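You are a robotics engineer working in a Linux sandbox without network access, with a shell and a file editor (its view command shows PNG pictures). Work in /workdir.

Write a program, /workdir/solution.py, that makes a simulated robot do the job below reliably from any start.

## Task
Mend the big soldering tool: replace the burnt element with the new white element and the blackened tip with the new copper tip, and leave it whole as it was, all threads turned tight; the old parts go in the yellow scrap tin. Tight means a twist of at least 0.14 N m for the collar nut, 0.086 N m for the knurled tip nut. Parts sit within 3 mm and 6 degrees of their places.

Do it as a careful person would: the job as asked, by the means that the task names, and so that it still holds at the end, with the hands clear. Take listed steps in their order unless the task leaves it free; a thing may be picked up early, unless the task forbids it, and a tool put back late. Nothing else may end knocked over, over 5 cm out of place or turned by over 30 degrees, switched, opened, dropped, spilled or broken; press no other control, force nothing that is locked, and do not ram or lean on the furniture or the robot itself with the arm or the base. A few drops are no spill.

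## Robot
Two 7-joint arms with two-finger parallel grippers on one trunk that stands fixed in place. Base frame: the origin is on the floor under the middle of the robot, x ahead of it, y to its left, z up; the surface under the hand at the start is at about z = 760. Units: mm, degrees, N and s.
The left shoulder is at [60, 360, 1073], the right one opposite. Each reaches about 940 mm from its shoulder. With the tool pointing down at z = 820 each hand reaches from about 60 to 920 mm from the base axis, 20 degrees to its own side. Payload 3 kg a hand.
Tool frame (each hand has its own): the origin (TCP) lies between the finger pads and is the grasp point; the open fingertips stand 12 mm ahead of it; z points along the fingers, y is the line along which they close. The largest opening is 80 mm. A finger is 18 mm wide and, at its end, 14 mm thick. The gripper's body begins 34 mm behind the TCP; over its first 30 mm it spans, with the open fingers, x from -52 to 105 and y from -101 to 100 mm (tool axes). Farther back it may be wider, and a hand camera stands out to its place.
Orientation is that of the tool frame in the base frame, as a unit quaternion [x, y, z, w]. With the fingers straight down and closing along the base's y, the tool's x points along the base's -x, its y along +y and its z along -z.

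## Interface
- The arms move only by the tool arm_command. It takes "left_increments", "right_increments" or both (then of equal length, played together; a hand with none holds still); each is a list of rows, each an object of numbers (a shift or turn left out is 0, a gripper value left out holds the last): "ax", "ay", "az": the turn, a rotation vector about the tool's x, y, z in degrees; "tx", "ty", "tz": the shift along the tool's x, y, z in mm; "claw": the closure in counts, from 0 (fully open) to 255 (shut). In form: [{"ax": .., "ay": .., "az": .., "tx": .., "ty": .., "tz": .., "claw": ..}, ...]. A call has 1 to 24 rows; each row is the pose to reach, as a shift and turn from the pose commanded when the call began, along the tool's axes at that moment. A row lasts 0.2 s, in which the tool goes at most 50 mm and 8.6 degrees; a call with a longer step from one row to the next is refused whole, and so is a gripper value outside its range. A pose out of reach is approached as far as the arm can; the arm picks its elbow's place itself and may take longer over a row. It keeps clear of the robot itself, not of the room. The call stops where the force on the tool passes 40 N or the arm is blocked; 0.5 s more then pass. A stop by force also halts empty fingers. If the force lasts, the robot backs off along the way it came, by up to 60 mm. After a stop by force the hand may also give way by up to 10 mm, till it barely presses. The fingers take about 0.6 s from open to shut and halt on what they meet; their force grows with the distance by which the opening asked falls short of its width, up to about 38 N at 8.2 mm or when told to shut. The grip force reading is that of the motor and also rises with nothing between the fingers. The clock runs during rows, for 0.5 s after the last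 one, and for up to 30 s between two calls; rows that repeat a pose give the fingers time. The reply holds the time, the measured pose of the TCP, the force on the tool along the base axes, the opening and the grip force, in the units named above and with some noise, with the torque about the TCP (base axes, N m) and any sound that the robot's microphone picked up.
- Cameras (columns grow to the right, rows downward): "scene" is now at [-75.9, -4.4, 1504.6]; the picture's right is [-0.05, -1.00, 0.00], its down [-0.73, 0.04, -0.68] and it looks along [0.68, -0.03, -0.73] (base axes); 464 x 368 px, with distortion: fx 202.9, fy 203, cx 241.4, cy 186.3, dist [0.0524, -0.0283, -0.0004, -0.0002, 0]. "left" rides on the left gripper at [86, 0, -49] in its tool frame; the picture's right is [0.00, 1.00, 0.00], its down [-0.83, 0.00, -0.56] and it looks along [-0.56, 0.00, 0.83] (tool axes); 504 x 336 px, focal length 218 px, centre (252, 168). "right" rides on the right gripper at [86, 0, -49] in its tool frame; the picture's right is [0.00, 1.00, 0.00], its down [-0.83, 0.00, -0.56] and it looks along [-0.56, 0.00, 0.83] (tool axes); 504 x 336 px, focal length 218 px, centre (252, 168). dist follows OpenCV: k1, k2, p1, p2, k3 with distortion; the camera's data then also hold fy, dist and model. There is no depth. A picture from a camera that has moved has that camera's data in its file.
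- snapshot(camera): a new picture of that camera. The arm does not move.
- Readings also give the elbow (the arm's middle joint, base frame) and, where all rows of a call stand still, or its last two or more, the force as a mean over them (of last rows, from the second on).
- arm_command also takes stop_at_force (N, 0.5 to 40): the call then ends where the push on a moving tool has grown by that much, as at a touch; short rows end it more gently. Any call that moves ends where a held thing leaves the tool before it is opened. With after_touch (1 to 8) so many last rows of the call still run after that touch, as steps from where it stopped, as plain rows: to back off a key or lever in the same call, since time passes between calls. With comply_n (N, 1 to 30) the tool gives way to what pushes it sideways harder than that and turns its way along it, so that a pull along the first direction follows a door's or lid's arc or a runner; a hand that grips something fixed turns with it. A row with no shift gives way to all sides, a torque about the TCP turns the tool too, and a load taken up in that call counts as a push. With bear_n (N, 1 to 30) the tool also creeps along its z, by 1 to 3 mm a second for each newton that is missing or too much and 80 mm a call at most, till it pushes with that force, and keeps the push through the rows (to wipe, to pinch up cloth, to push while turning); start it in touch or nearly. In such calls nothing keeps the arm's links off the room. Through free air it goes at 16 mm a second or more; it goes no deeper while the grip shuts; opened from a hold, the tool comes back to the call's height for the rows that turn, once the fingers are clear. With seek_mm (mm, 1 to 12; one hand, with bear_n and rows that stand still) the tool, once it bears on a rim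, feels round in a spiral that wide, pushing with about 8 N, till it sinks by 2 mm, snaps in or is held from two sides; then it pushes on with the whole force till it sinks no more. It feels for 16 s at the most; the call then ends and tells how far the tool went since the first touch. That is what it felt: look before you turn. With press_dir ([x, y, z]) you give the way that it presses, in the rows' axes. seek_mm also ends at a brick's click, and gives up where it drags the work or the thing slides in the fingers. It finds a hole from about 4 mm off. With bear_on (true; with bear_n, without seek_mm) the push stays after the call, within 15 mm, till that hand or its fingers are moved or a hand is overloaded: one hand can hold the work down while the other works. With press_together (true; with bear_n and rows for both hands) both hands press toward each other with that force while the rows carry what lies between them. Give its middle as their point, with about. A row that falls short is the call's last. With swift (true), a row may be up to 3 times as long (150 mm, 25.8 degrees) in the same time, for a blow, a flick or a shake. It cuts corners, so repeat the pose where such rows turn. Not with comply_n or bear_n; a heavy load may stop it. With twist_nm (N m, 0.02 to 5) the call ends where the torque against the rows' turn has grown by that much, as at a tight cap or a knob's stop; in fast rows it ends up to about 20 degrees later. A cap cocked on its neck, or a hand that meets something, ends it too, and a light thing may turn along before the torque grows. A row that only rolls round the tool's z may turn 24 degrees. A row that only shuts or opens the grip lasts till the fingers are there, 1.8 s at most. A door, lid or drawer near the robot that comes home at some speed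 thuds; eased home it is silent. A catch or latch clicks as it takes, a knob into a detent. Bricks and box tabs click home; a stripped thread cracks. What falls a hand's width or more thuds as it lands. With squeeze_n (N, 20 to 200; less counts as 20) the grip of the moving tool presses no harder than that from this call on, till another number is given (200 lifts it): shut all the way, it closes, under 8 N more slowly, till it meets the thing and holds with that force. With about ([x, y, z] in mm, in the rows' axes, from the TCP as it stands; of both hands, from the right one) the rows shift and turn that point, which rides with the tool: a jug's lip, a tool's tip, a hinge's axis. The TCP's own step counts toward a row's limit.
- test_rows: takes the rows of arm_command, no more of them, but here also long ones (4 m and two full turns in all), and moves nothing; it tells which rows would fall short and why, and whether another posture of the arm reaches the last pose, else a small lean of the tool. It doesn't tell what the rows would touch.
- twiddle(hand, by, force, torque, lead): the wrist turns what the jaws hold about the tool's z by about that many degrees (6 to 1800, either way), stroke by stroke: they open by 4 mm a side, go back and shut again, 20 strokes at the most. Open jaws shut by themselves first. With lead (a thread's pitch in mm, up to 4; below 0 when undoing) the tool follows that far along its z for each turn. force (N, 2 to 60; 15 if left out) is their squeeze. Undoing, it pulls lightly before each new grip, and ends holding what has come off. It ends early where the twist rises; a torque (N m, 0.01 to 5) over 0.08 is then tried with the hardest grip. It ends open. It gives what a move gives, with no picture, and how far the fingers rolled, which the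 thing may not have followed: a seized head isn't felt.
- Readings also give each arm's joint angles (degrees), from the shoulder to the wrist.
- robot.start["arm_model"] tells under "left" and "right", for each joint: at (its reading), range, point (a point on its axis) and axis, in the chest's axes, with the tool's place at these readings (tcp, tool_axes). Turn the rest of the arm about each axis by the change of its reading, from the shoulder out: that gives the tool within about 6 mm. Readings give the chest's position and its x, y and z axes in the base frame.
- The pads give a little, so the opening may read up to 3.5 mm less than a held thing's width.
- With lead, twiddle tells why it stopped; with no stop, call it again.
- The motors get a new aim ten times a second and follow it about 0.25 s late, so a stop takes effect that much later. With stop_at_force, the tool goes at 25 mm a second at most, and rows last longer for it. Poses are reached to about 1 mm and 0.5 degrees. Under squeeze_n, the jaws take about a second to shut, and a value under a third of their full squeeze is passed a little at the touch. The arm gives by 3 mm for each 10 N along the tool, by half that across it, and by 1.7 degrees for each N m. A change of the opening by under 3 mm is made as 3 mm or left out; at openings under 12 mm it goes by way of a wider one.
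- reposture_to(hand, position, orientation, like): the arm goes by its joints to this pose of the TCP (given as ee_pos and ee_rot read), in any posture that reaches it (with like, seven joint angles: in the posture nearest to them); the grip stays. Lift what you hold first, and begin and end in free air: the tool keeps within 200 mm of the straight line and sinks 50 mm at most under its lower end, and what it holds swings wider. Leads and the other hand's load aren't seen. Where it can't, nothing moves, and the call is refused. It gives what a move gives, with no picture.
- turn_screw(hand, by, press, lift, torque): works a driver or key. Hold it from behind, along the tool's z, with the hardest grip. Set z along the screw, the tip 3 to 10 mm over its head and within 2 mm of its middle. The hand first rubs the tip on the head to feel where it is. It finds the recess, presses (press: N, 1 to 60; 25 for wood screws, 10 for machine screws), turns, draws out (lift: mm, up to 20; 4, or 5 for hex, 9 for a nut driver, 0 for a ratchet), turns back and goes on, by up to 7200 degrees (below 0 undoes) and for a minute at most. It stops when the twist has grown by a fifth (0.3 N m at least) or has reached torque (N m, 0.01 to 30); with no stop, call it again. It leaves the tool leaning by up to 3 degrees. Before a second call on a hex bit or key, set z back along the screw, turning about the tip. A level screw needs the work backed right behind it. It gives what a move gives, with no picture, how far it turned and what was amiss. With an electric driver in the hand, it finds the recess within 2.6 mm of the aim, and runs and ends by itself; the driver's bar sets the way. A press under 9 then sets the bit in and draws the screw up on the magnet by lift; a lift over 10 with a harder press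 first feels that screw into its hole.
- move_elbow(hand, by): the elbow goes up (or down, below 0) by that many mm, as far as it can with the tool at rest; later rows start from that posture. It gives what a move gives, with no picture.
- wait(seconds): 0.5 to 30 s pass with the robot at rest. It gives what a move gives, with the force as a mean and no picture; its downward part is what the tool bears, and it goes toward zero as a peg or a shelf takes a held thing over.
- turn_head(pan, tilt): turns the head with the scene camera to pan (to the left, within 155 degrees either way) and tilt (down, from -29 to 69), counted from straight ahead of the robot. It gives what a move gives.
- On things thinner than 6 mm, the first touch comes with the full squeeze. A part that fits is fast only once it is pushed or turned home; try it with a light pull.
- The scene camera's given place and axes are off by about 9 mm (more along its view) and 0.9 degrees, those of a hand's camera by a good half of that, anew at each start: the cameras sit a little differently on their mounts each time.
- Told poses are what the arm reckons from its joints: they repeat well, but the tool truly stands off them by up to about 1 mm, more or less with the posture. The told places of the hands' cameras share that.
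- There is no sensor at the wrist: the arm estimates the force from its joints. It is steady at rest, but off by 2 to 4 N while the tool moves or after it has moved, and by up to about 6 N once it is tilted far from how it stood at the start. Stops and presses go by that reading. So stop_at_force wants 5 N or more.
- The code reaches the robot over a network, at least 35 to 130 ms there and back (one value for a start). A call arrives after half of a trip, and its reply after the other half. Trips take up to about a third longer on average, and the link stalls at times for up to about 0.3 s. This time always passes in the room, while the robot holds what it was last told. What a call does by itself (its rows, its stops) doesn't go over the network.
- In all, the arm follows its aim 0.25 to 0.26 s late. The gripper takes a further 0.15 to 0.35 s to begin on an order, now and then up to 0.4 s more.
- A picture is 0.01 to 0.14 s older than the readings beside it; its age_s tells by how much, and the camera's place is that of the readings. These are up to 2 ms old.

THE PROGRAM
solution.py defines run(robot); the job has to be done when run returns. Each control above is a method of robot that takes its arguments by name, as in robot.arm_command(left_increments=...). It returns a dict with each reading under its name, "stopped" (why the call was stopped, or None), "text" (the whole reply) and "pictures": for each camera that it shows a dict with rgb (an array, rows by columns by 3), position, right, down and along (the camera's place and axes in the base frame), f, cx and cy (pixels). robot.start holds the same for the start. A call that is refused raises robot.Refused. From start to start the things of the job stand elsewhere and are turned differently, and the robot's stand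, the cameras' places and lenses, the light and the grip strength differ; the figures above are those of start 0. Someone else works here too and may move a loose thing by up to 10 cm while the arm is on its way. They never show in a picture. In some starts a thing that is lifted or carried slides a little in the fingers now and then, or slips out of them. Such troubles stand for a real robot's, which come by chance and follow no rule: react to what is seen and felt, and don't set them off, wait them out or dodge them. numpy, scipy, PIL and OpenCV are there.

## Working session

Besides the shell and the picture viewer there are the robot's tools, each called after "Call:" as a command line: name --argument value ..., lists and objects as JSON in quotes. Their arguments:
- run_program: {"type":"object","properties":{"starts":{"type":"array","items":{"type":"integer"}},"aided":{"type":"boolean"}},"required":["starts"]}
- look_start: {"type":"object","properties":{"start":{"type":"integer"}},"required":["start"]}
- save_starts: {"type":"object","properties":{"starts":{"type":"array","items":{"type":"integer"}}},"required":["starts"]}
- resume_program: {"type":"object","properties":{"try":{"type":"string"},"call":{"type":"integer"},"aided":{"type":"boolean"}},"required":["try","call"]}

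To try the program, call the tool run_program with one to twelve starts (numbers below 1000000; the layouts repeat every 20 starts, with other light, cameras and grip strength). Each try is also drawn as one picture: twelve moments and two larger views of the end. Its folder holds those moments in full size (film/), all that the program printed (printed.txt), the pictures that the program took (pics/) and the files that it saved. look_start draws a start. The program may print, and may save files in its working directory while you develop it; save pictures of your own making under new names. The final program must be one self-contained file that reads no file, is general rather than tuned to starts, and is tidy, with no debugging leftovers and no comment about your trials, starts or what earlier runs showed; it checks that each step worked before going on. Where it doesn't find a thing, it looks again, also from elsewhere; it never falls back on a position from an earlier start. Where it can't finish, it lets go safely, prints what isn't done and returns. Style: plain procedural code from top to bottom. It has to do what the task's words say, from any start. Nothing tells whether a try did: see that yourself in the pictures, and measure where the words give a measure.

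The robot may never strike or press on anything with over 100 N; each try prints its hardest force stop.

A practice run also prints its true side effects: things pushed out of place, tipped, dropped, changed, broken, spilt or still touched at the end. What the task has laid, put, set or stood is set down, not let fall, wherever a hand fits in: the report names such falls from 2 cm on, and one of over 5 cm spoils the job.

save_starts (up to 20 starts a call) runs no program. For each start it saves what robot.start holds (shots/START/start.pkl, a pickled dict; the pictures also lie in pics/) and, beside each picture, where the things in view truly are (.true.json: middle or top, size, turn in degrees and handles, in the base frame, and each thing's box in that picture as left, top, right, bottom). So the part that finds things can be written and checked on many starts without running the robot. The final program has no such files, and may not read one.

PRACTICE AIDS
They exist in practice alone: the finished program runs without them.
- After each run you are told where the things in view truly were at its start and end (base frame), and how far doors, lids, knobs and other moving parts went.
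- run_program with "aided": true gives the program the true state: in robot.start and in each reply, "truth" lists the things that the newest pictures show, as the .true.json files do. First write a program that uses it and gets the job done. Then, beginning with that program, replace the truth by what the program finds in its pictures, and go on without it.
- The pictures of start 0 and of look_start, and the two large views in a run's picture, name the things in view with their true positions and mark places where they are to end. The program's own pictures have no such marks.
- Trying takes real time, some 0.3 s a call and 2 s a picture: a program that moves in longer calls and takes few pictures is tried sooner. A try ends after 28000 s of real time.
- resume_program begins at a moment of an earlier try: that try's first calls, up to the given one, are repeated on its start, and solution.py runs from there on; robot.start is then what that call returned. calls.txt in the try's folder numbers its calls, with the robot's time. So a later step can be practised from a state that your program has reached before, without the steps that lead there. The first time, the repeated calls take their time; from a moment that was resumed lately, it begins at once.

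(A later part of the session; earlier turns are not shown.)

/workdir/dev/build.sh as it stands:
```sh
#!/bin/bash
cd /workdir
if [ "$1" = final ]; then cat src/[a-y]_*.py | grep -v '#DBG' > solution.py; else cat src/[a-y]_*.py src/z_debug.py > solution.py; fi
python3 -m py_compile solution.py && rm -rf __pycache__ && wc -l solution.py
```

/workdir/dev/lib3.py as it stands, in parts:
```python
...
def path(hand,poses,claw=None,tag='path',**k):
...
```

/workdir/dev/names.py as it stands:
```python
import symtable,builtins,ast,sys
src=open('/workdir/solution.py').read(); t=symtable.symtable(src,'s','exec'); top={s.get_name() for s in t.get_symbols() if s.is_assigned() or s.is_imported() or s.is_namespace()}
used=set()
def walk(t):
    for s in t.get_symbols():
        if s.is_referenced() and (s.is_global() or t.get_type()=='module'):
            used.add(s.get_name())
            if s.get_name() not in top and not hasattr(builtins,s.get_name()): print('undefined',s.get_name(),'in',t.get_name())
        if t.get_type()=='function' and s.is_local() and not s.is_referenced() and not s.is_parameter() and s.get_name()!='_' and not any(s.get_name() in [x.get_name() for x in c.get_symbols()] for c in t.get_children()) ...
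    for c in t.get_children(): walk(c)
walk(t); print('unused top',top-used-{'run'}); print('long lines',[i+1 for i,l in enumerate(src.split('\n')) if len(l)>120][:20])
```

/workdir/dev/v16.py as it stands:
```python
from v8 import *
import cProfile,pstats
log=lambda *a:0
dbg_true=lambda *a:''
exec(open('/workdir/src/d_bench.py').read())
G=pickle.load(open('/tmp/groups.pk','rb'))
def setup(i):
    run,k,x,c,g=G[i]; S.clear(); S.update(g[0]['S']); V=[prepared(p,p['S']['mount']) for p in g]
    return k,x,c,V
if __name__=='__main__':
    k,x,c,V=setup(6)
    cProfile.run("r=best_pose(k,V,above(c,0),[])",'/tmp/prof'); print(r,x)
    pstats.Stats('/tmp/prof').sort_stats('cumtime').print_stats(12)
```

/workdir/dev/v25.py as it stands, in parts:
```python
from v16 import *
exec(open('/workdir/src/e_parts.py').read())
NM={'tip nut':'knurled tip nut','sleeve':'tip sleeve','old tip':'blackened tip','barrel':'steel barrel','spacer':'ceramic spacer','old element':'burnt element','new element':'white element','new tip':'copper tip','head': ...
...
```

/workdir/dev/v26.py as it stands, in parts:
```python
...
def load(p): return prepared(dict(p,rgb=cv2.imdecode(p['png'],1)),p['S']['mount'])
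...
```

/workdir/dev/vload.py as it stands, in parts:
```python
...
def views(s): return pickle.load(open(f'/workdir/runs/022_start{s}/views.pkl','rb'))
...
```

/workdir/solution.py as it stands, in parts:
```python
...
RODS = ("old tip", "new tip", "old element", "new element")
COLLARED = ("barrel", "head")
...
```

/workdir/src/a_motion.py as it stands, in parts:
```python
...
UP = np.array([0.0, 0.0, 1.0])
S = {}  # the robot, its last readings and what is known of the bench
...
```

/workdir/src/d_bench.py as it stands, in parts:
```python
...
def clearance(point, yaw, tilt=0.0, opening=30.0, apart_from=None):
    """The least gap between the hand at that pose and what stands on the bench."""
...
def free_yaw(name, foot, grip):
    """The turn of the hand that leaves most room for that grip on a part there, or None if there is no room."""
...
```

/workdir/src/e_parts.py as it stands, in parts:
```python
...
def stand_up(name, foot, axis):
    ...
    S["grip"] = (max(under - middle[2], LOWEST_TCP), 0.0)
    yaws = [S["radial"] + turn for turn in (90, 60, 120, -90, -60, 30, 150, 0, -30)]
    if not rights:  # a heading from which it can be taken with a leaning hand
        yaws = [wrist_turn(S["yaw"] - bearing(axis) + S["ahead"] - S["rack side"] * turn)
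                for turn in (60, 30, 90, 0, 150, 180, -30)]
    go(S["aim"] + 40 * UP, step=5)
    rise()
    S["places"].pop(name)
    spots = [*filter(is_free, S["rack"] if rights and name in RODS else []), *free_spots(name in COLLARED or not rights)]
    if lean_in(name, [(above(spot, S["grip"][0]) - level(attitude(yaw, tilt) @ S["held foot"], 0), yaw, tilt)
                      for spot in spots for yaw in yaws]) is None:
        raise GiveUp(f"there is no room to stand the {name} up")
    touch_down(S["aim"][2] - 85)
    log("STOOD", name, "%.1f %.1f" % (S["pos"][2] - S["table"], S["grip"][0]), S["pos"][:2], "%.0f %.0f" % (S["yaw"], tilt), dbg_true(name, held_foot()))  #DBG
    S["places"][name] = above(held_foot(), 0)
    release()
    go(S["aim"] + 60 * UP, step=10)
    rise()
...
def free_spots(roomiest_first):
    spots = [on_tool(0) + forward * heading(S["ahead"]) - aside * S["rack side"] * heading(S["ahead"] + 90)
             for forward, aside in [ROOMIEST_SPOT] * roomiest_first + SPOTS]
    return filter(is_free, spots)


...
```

```bash
cd /workdir; cat src/f_job.py src/z_debug.py
```

```text
# ---------------------------------------------------------------- the tip nut

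def turn_nut(way, presses, height):
    """Half turns of the tip nut, way 1 undoing; pressing on it keeps the barrel from spinning along."""
    yaw = S["radial"] + 70 - 90 * way
    straighten_arm()
    over_tool(215, yaw, 32)
    for press in presses:
        settle(on_tool(height + NUT_GRIP), yaw)
        if abs(jaws(0) - PARTS["tip nut"]["width"]) > 2.2:
            raise GiveUp("the tip nut is not on the tool")
        roll(180 * way, bear_n=press)
        jaws(32)
        height = min(max(height + 0.5 * way, NUT_FOOT), PARTS["tip nut"]["seat"])
        go(above(S["aim"], height + NUT_GRIP + 1))
        roll(-180 * way)


def undo_nut():
    dbg_begin()  #DBG
    turn_nut(1, [25] + [10] * 8, NUT_FOOT)


def undo_nut_further():
    turn_nut(1, [30, 15, 10], NUT_FOOT + 2)


def tighten_nut():
    """Screw the tip nut down, tighten it against the pressed barrel, and see that it is as low as it was."""
    high = PARTS["tip nut"]["seat"] - NUT_FOOT
    for allowed in (1.3, 1.8, 2.3):
        turn_nut(-1, [8] + [24] * math.ceil(2 * max(high, 0) + 3.5), NUT_FOOT + high)
        seen, match = height_of(look_round_tool(), NUT_ON_TOOL, on_tool(NUT_FOOT))
        high = seen - S["nut height"]
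        log("NUT", "%.1f %.2f" % (high, match), dbg_true("tip nut", on_tool(NUT_FOOT)))  #DBG
        if high < allowed and match > 0.08:
            S["built in"] = {"new element", "spacer", "head"}
            return
    raise GiveUp("the tip nut does not go down its thread")


# ---------------------------------------------------------------- the collar nut

def at_collar(turn, lift, back=0.0):
    """The pose for gripping the collar from the side, turn counted from the line of the arm."""
    yaw = S["radial"] + turn
    point = on_tool(COLLAR_FOOT + 23 + lift) + 3 * heading(yaw)
    return point - back * attitude(yaw, COLLAR_TILT)[:, 2], yaw, COLLAR_TILT


def swing(turn, begin_lift, end_lift, **options):
    """Swing the hand round the collar to that turn."""
    first = S["yaw"] - S["radial"]
    count = max(1, math.ceil(abs(turn - first) / 7))
    why = follow([at_collar(first + (turn - first) * share, begin_lift + (end_lift - begin_lift) * share)
                  for share in np.arange(1, count + 1) / count], **options)
    if why == "out of reach":
        raise GiveUp("the arm cannot swing round the collar nut")
    return why


def face_collar():
    point, yaw, tilt = at_collar(SWING_MIDDLE, 0, 70)
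    straighten_arm()
    rise()
    go(above(point, TRAVEL), yaw, 0)
    go(above(point, TRAVEL), yaw, tilt)


def close_in(lift):
    go(*at_collar(SWING_MIDDLE, lift, 20))
    adopt_measured()
    go(*at_collar(SWING_MIDDLE, lift), step=5, stop_at_force=12)


def grip_collar():
    if abs(jaws(0) - 39) > 3:
        raise GiveUp("the collar nut is not between the fingers")


def collar_lift():
    """Look at the collar from the side. Gives how far it stands above where it was first seen.

    After a fall it can sit askew on the barrel's flange. Gripped from all sides, it drops over that.
    """
    for _ in range(4):
        view = look(*at_collar(SWING_MIDDLE, 0, 70), opening=58)
        height, match = height_of([view], COLLAR_ON_TOOL, on_tool(COLLAR_FOOT + 3), 9)
        askew = locate([view], COLLAR_ON_TOOL, on_tool(PARTS["barrel"]["seat"]))[1]
        log("COLLAR", "%.1f %.2f %.2f" % (height - S["table"], match, askew), dbg_true("collar", on_tool(COLLAR_FOOT)))  #DBG
        if match > max(0.12, askew):
            return min(max(height - S.setdefault("collar height", height), 0), COLLAR_TRAVEL)
        close_in(2 * COLLAR_TRAVEL)
        for turn in (SWING_BEGIN, SWING_END, SWING_MIDDLE):
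            swing(turn, 2 * COLLAR_TRAVEL, 2 * COLLAR_TRAVEL)
            grip_collar()
            jaws(58)
    raise GiveUp("the collar nut is not to be seen on its thread")


def leave_collar():
    jaws(58)
    go(*at_collar(S["yaw"] - S["radial"], 0, 70))
    go(above(S["aim"], TRAVEL))
    rise()


def undo_collar():
    """Unscrew the collar until a light pull lifts it."""
    face_collar()
    lift = collar_lift()
    close_in(lift)
    for _ in range(28):
        swing(SWING_BEGIN, lift, lift)
        grip_collar()
        raised = min(COLLAR_TRAVEL, lift + STROKE_LIFT)
        swing(SWING_END, lift, raised)
        if lift >= COLLAR_TRAVEL:
            if not move(S["aim"] + 4 * UP, step=1, stop_at_force=8):
                move(S["aim"] - 2.5 * UP, step=0.8, stop_at_force=6)
                leave_collar()
                return
            move(*at_collar(SWING_END, lift))
        lift = raised
        jaws(54)
    raise GiveUp("the collar nut does not come free")


def tightening_stroke(lift):
    """Turn the collar down a stroke, or till the fingers slip round it. Gives the twist that it stood."""
    swing(SWING_END, lift, lift)
    grip_collar()
    swing(SWING_BEGIN, lift, max(0, lift - STROKE_LIFT))
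    twist = S["reply"]["right_moment"][2]
    jaws(54)
    log("TIGHTEN", "%.1f %.2f" % (lift, twist - S["reply"]["right_moment"][2]), dbg_true("collar", on_tool(COLLAR_FOOT)))  #DBG
    return twist - S["reply"]["right_moment"][2]


def tighten_collar():
    """Screw the collar down the whole of its thread and three strokes more. See and feel that it is tight."""
    face_collar()
    lift, thread = collar_lift(), COLLAR_TRAVEL
    for _ in range(3):
        close_in(lift)
        twists = [tightening_stroke(max(0, lift - stroke * STROKE_LIFT))
                  for stroke in range(math.ceil(thread / STROKE_LIFT) + 3)]
        swing(SWING_MIDDLE, 0, 0)
        lift = thread = collar_lift()
        if lift < 3 and np.mean(twists[-3:]) > COLLAR_TIGHT:
            break
    else:
        if lift >= 3:
            raise GiveUp("the collar nut does not go down its thread")
        S["doubts"].append("the fingers slip round the collar nut, but its twist could not be told from the noise")
    leave_collar()


# ---------------------------------------------------------------- the job

def close_up():
    """Tighten the collar over an element that sits in its catch. Work on the tip nut can jolt it out."""
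    for tries_left in (3, 2, 1, 0):
        if S["popped"]:
            undo_collar()
            transfer("head", park, undo_collar)
            if "spacer" not in S["built in"]:
                transfer("spacer", build_in)
            press_element()
            transfer("head", build_in)
        if not S["popped"] or not tries_left:
            tighten_collar()
        if not S["popped"]:
            return
    S["doubts"].append("the white element is in its place but was heard to leave its catch")


def withdraw():
    go(above(S["aim"], TRAVEL + 100))


def let_go():
    """Set down what the hand holds and take the hand clear."""
    try:
        if S["tilt"] < -50 and S["aim"][2] - S["table"] < 150:
            leave_collar()
        if S["holding"]:
            rise()
            park(S["holding"])
    except (GiveUp, Dropped, S["robot"].Refused) as trouble:
        print(f"The part could not be set aside: {trouble}.")
    try:
        if S["holding"] and S["width"] > 3:
            S["holding"] = None
            move(above(S["aim"], 14), step=1.25, stop_at_force=6)
        release()
        rise()
    except (GiveUp, S["robot"].Refused) as trouble:
        print(f"The hand could not be lifted clear: {trouble}.")


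def run(robot):
    begin(robot)
    steps = [
        ("find the tool and the parts", survey),
        ("undo the tip nut", undo_nut),
        ("take off the tip nut", transfer, "tip nut", park, undo_nut_further),
        ("take off the sleeve", transfer, "sleeve", park),
        ("scrap the blackened tip", transfer, "old tip", scrap),
        ("undo the collar nut", undo_collar),
        ("lift off barrel, shield and collar", transfer, "barrel", park, undo_collar),
        ("take off the spacer", transfer, "spacer", park),
        ("scrap the burnt element", transfer, "old element", scrap),
        ("fit the white element", transfer, "new element", build_in),
        ("push the element home", press_element),
        ("put back the spacer", transfer, "spacer", build_in),
        ("put back barrel, shield and collar", transfer, "barrel", build_in),
        ("fit the copper tip", transfer, "new tip", build_in),
        ("put back the sleeve", transfer, "sleeve", build_in),
        ("put back the tip nut", transfer, "tip nut", build_in),
        ("tighten the tip nut", tighten_nut),
        ("tighten the collar nut", close_up),
        ("take the hand clear", withdraw),
    ]
    for done, (_, step, *details) in enumerate(steps):
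        log("STEP", steps[done][0])  #DBG
        try:
            step(*details)
        except Exception as trouble:  # whatever it is, the hand must let go safely
            log("GIVEUP", trouble)  #DBG
            let_go()
            print(f"Stopped because {trouble}. Not done: " + "; ".join(left[0] for left in steps[done:]) + ".")
            break
    else:
        dbg_end()  #DBG
        print("The soldering tool is mended, with both nuts tight.")
    for doubt in S["doubts"]:
        print(f"In doubt: {doubt}.")

np.set_printoptions(precision=1, suppress=True, linewidth=250)
import sys as _sys, time as _time, pickle as _pickle
_LOG = open('log.txt', 'w'); _D = {'n': 0}; _T = {}; _PK = open('views.pk', 'wb')
_NM = {'tip nut':'knurled tip nut','sleeve':'tip sleeve','old tip':'blackened tip','barrel':'steel barrel','spacer':'ceramic spacer','old element':'burnt element','new element':'white element','new tip':'copper tip','collar':'collar nut','head':'steel barrel'}
def log(*a): print('  #', *a, file=_LOG, flush=True)
def _out(*a): print(*a, file=_LOG, flush=True)
def dbg_truth(r):
    t = r.get('truth', []); t = t['things'] if isinstance(t, dict) else t; o = []
    for x in t:
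        n = x['name']
        if 'size' in x and 'centre' in x and 'dispenser' not in n:
            _T[n] = dict(x, n=_D['n'])
            s = '%s:%d,%d,%d-%d/%d/%d' % (n.split()[-1] if 'element' not in n and n[-3:] not in ('tip','nut') else n.split()[0], *x['centre'][:2], *x['foot_top_z'], x['yaw'], x['tilt'])
            if _D.get(n) != s: o.append(s)
            _D[n] = s
    if o: _out('      T', ' '.join(o))
def dbg_true(name, foot):
    x = _T.get(_NM[name])
    if not x: return ''
    return 'true%s %s yaw %d tilt %d' % ('' if x['n'] == _D['n'] else '(old)', np.r_[x['centre'][:2], x['foot_top_z'][0]] - foot, x['yaw'], x['tilt'])
def dbg_held(tag):
    x = _T.get(_NM[S['holding']])
    if not x: return log('HELD', S['holding'], tag, S['held foot'])
    log('HELD', S['holding'], tag, S['held foot'], 'true-est' + ('' if x['n'] == _D['n'] else '(old)'), S['rot'].T @ (np.r_[x['centre'][:2], x['foot_top_z'][0]] - held_foot()), 'tilt', x['tilt'])
def _who():
    fr = _sys._getframe(2); names = []
    while fr and len(names) < 3:
        if fr.f_code.co_name not in ('send', 'follow', 'move', 'go', '<listcomp>', '<lambda>', 'photo'): names.append(fr.f_code.co_name)
        if fr.f_code.co_name == 'run': break
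        fr = fr.f_back
    return '<'.join(names)
def dbg_move(rows, options):
    r = S['reply']; _D['n'] += 1
    f = lambda v: ','.join('%g' % round(x, 2) for x in v)
    _out(_D['n'], _who(), 'p', f(S['pos']), 'y%.0f t%.0f' % (S['yaw'], S['tilt']), 'e', f(np.round(S['pos'] - S['aim'], 1)), 'er', f(np.round(Rotation.from_matrix(S['rot'] @ S['aim_rot'].T).as_rotvec(degrees=True), 1)),
        'F', f(r['right_ft_force']), 'M', f(r['right_moment']), 'w', S['width'], 'g', r['right_finger_force'], 'J', f(np.round(r['right_joint angles'])), *['%s=%s' % kv for kv in options.items()])
    for l in r['text'].split('\n'):
        if not l.startswith(('t:', 'left_', 'right_', 'chest', 'head', 'pictures', 'left joints', 'right joints', 'truth', 'stops so far')): _out('     |', l[:110])
    dbg_truth(r)
def dbg_snap(reply, cam):
    _D['n'] += 1; who = _who(); _out(_D['n'], 'snap', cam, who); dbg_truth(reply)
    p = dict(reply['pictures'][cam]); p['png'] = cv2.imencode('.png', p.pop('rgb'))[1]
    _pickle.dump(dict(p, n=_D['n'], cam=cam, who=who, S={k: v for k, v in S.items() if k not in ('robot', 'reply', 'bare bench')}, truth=dict(_T)), _PK); _PK.flush()
def dbg_end():
    pass
def dbg_begin():
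    pass
```

```bash
cd /workdir; cat dev/lib.py; echo ----; cat dev/v26.py; echo ----; cat dev/droptest.py; cat dev/exp.sh; ls runs | tail -30
```

```text
import sys,re,os,time
sys.path.insert(0,'/workdir/dev')
from vload import views as calviews,STARTS,mont,runpic,pickle,glob,json
for _f in sorted(glob.glob('/workdir/src/[a-c]_*.py')): exec(open(_f).read())
np.set_printoptions(precision=2,suppress=True,linewidth=200)
def runviews(run):
    "hand pictures of an aided run with the truth at that time"
    T={};out=[];pend=None
    for l in open(f'/workdir/runs/{run}/log.txt'):
        if l.startswith('      T '):
            for m in re.finditer(r'(\S+):(-?\d+),(-?\d+),(-?\d+)-(-?\d+)/(-?\d+)/(-?\d+)',l): T[m[1]]=tuple(map(int,m.groups()[1:]))
            if pend is not None: pend['truth']=dict(T)
            pend=None
        elif ' snap right' in l: pend=dict(truth=dict(T),last=last); out.append(pend)
        elif re.match(r'\d+ \S+ p ',l): last=l.strip(); pend=None
    ns=sorted(int(os.path.basename(f)[:3]) for f in glob.glob(f'/workdir/runs/{run}/pics/*_right.png'))[1:]
    return [dict(runpic(run,n),n=n,**o) for n,o in zip(ns,out)]
def draw(view,shape,foot,axis=UP,k=5,half=45,col=(255,0,0)):
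    pts,_=outline(shape,foot,axis,view['eye']); q=project(view,pts); c=np.round((q.min(0)+q.max(0))/2).astype(int)
    im=cv2.copyMakeBorder(view['rgb'],200,200,200,200,0)[c[1]+200-half:c[1]+200+half,c[0]+200-half:c[0]+200+half]
    im=cv2.resize(im,None,fx=k,fy=k,interpolation=cv2.INTER_CUBIC)
    for p in q: cv2.circle(im,tuple(np.round((p-c+half+.5)*k-.5).astype(int).tolist()),1,col,-1)
    return im[::-1,::-1].copy()
----
from v16 import *
import glob
def load(p): return prepared(dict(p,rgb=cv2.imdecode(p['png'],1)),p['S']['mount'])
o=[];hd=[]
for run in sorted(os.path.basename(r) for r in glob.glob('/workdir/runs/051_*')+glob.glob('/workdir/runs/045_*')+glob.glob('/workdir/runs/04[234]_*')):
    f=open(f'/workdir/runs/{run}/views.pk','rb')
    while 1:
        try: p=pickle.load(f)
        except EOFError: break
        if 'collar_lift' in p['who']:
            S.clear(); S.update(p['S']); v=load(p)
            h,m=height_of([v],COLLAR_ON_TOOL,on_tool(94),9); ft,a=locate([v],COLLAR_ON_TOOL,on_tool(116))
            o.append((m-a,run,'%.1f %.2f %.2f'%(h-S['table'],m,a),p['truth']['collar nut']['foot_top_z'][0],p['truth']['collar nut']['tilt']))
        if run=='051_start228' and 'look_all_round' in p['who'] and 'head' in p['S']['fallen'] and len(hd)<8: hd.append(p)
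for e in sorted(o)[:12]: print(e[1:])
print(len(o))
S.clear(); S.update(hd[4]['S']); r=best_pose('head',[load(p) for p in hd[4:]],above([414.3,-317.4],0),[]); print(r,bearing(r[2]),r[1]+60*r[2],hd[-1]['truth']['knurled tip nut'])
----

# ---- practice experiment: topple parts on purpose, then recover them (whole job)
import traceback as _tb
_rng = np.random.default_rng(int(_time.time() * 1000) % 100000)
_go0, _transfer0, _SP0 = go, transfer, list(SPOTS)
_drop = {}
def go(point, yaw=None, tilt=None, **options):
    if _sys._getframe(1).f_code.co_name == 'take' and S['holding'] in _drop and options.get('step') == 25:
        name = S['holding']; _drop.pop(name)
        log('FORCED SLIP', name)
        w, t0 = S['width'], S['tilt']
        if name in RODS:
            _go0(above(S['aim'], TRAVEL))
            spot = on_tool(0) + 25 * heading(S['ahead']) - 140 * heading(S['ahead'] + 90)
            _go0(above(spot, TRAVEL), S['ahead'] + 170)
            _go0(above(spot, 70), S['yaw'], _rng.choice([-1, 1]) * _rng.uniform(15, 25))
            _go0(above(spot, 45), step=10)
        else:
            _go0(S['aim'] + 2 * UP, S['yaw'], -_rng.uniform(35, 45), step=25)
        r = S['robot'].arm_command(right_increments=[{'claw': closure(w + 10)}]); listen(r); dbg_truth(r)
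        S['holding'] = None
        _go0(S['aim'] + 60 * UP, S['yaw'], S['tilt'])
        _go0(above(S['aim'], TRAVEL), S['yaw'], t0, step=25)
        S['holding'] = name
        raise Dropped
    return _go0(point, yaw, tilt, **options)
def _lay(name):
    if find_again(name): return
    r0, place = S['radial'], S['places'][name]
    SPOTS[:] = [(a, b) for a, b in zip(_rng.uniform(-120, 80, 60), _rng.uniform(70, 205, 60))]
    global ROOMIEST_SPOT
    keep, ROOMIEST_SPOT = ROOMIEST_SPOT, SPOTS[0]
    S['radial'] += _rng.uniform(-60, 60)
    try: log('TESTLAY', name, stand_up(name, place + shape_of(name)[-1][1] * UP, -UP))
    except Dropped:
        log('REAL DROP in _lay'); S['places'][name] = above(held_foot(), 0); S['fallen'].add(name); jaws(40); rise()
    finally: SPOTS[:] = _SP0; ROOMIEST_SPOT = keep; S['radial'] = r0
    if _rng.random() < 0.6:
        S['fallen'].add(name)
        if all(np.linalg.norm(place - p) > 30 for n, p in S['places'].items() if n != name): S['places'][name] = place
def transfer(name, deliver, loosen=None):
    if deliver is build_in and name not in RODS and _rng.random() < (0.85 if name in COLLARED else 0.4):
        log('TEST', name)
        if name in RINGS: _lay(name)
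        else: _drop[name] = 1
    try: _transfer0(name, deliver, loosen)
    except Exception: _out(_tb.format_exc()); raise
#!/bin/bash
cd /workdir; cat src/[a-y]_*.py src/z_debug.py $1 > solution.py; python3 -m py_compile solution.py && rm -rf __pycache__
046_start208
046_start210
046_start211
046_start212
046_start213
047_start4
048_start200
048_start201
048_start202
048_start204
049_start200
049_start202
049_start203
049_start205
049_start208
049_start213
050_start200
050_start202
050_start203
050_start205
050_start208
050_start213
051_start220
051_start221
051_start222
051_start223
051_start225
051_start228
051_start231
051_start233
```

```bash
cd /workdir; cat dev/v16.py | head -20; cat > dev/v27.py <<'E'
import sys,glob,pickle,os
for f in sorted(glob.glob('/workdir/src/[a-y]_*.py')): exec('\n'.join(l for l in open(f).read().split('\n') if '#DBG' not in l))
np.set_printoptions(precision=1,suppress=True)
for run in sorted(glob.glob('/workdir/runs/051_*')+glob.glob('/workdir/runs/044_*')):
    f=open(run+'/views.pk','rb')
    while 1:
        try: p=pickle.load(f)
        except EOFError: p=None;break
        if 'measure' in p['who'] and 'old element' not in p['S']['built in'] and 'new element' in p['S']['places'] and not p['S']['holding']: break
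    if not p: continue
    S.clear(); S.update(p['S']); S.setdefault('fallen',set())
    o=[]
    for g in (45,47,49,51,53,55):
        foot=S['places']['new element']; y=free_yaw('new element',foot,(g,0))
        o.append('%d:%s'%(g,'none' if y is None else '%+.0f/%.0f'%(y-S['usual yaw'],clearance(foot+g*UP,y,0,24,'new element'))))
    print(os.path.basename(run),*o)
E
python3 dev/v27.py
```

```text
from v8 import *
import cProfile,pstats
log=lambda *a:0
dbg_true=lambda *a:''
exec(open('/workdir/src/d_bench.py').read())
G=pickle.load(open('/tmp/groups.pk','rb'))
def setup(i):
    run,k,x,c,g=G[i]; S.clear(); S.update(g[0]['S']); V=[prepared(p,p['S']['mount']) for p in g]
    return k,x,c,V
if __name__=='__main__':
    k,x,c,V=setup(6)
    cProfile.run("r=best_pose(k,V,above(c,0),[])",'/tmp/prof'); print(r,x)
    pstats.Stats('/tmp/prof').sort_stats('cumtime').print_stats(12)
051_start220 45:+75/12 47:+75/12 49:+75/12 51:+75/12 53:+75/12 55:+75/12
051_start221 45:+75/12 47:+75/12 49:+75/12 51:+75/12 53:+75/12 55:+75/12
051_start222 45:+75/11 47:+75/11 49:+75/11 51:+75/11 53:+75/11 55:+75/11
051_start223 45:+75/12 47:+75/12 49:+75/12 51:+75/12 53:+75/12 55:+75/12
051_start225 45:+75/12 47:+75/12 49:+75/12 51:+75/12 53:+75/12 55:+75/12
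051_start228 45:+75/11 47:+75/11 49:+75/11 51:+75/11 53:+75/11 55:+75/11
051_start231 45:+75/10 47:+75/10 49:+75/10 51:+75/10 53:+75/10 55:+75/10
```

```bash
cd /workdir; grep -h "HIGH new element" runs/051_start22[0-3]/log.txt | cut -c1-150; sed -i 's/if match > max(0.12, askew):/if match > max(0.12, askew - 0.08):/' src/f_job.py; python3 dev/names.py; dev/build.sh final; awk 'length>120{print FILENAME":"FNR": "length}' solution.py; grep -n -i "trial\|try \|start [0-9]" solution.py | head
```

```text
  # HIGH new element [-2.3  1.  -1.4] 0.36 871.5314208130172 155.06855108111674 65.06855108111674
  # HIGH new element [-2.3  0.7 -1.2] 0.34 872.3633552180537 154.99852094013158 64.99852094013157
  # HIGH new element [-1.2  0.4  0.1] 0.32 871.9504561257943 200.17622421293441 110.17622421293443
  # HIGH new element [-2.  1. -2.] 0.41 872.6512312510397 155.15884163168667 65.15884163168667
unused local shade in prepared
unused local redness in spot_copper
unused local point in free_yaw
unused local tilt in free_yaw
unused local opening in free_yaw
unused local aside in calibrate_over
unused local yaws in stand_up
unused top set()
long lines [502, 807, 857, 963, 1001, 1006, 1413, 1518, 1527, 1534, 1538, 1542, 1549, 1550, 1552, 1557]
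1499 solution.py
solution.py:995: 121
322:            trials = shift + step * (np.indices((5, 5, 5)).reshape(3, -1).T - 2)
323:            match = np.mean([edge_match(view, edge, trials) for view, edge in zip(views, edges)], 0)
324:            best = (match - 0.004 * (trials[:, 2] / height_slack) ** 2).argmax()
325:            shift = trials[best]
787:    """Try the part standing, lying and on its head. Gives match, foot and axis of the pose that fits best."""
```

```bash
cd /workdir; sed -n 995p solution.py; python3 - <<'E'
p='/workdir/src/e_parts.py'; s=open(p).read()
old='''    spots = [*filter(is_free, S["rack"] if rights and name in RODS else []), *free_spots(name in COLLARED or not rights)]
'''
new='''    holes = S["rack"] if rights and name in RODS else []
    spots = [*filter(is_free, holes), *free_spots(name in COLLARED or not rights)]
'''
assert old in s; open(p,'w').write(s.replace(old,new))
E
dev/build.sh final; awk 'length>120{print FILENAME":"FNR": "length}' solution.py; cp -r src old/src_052; dev/exp.sh dev/droptest.py
```

```text
    spots = [*filter(is_free, S["rack"] if rights and name in RODS else []), *free_spots(name in COLLARED or not rights)]
1500 solution.py
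```

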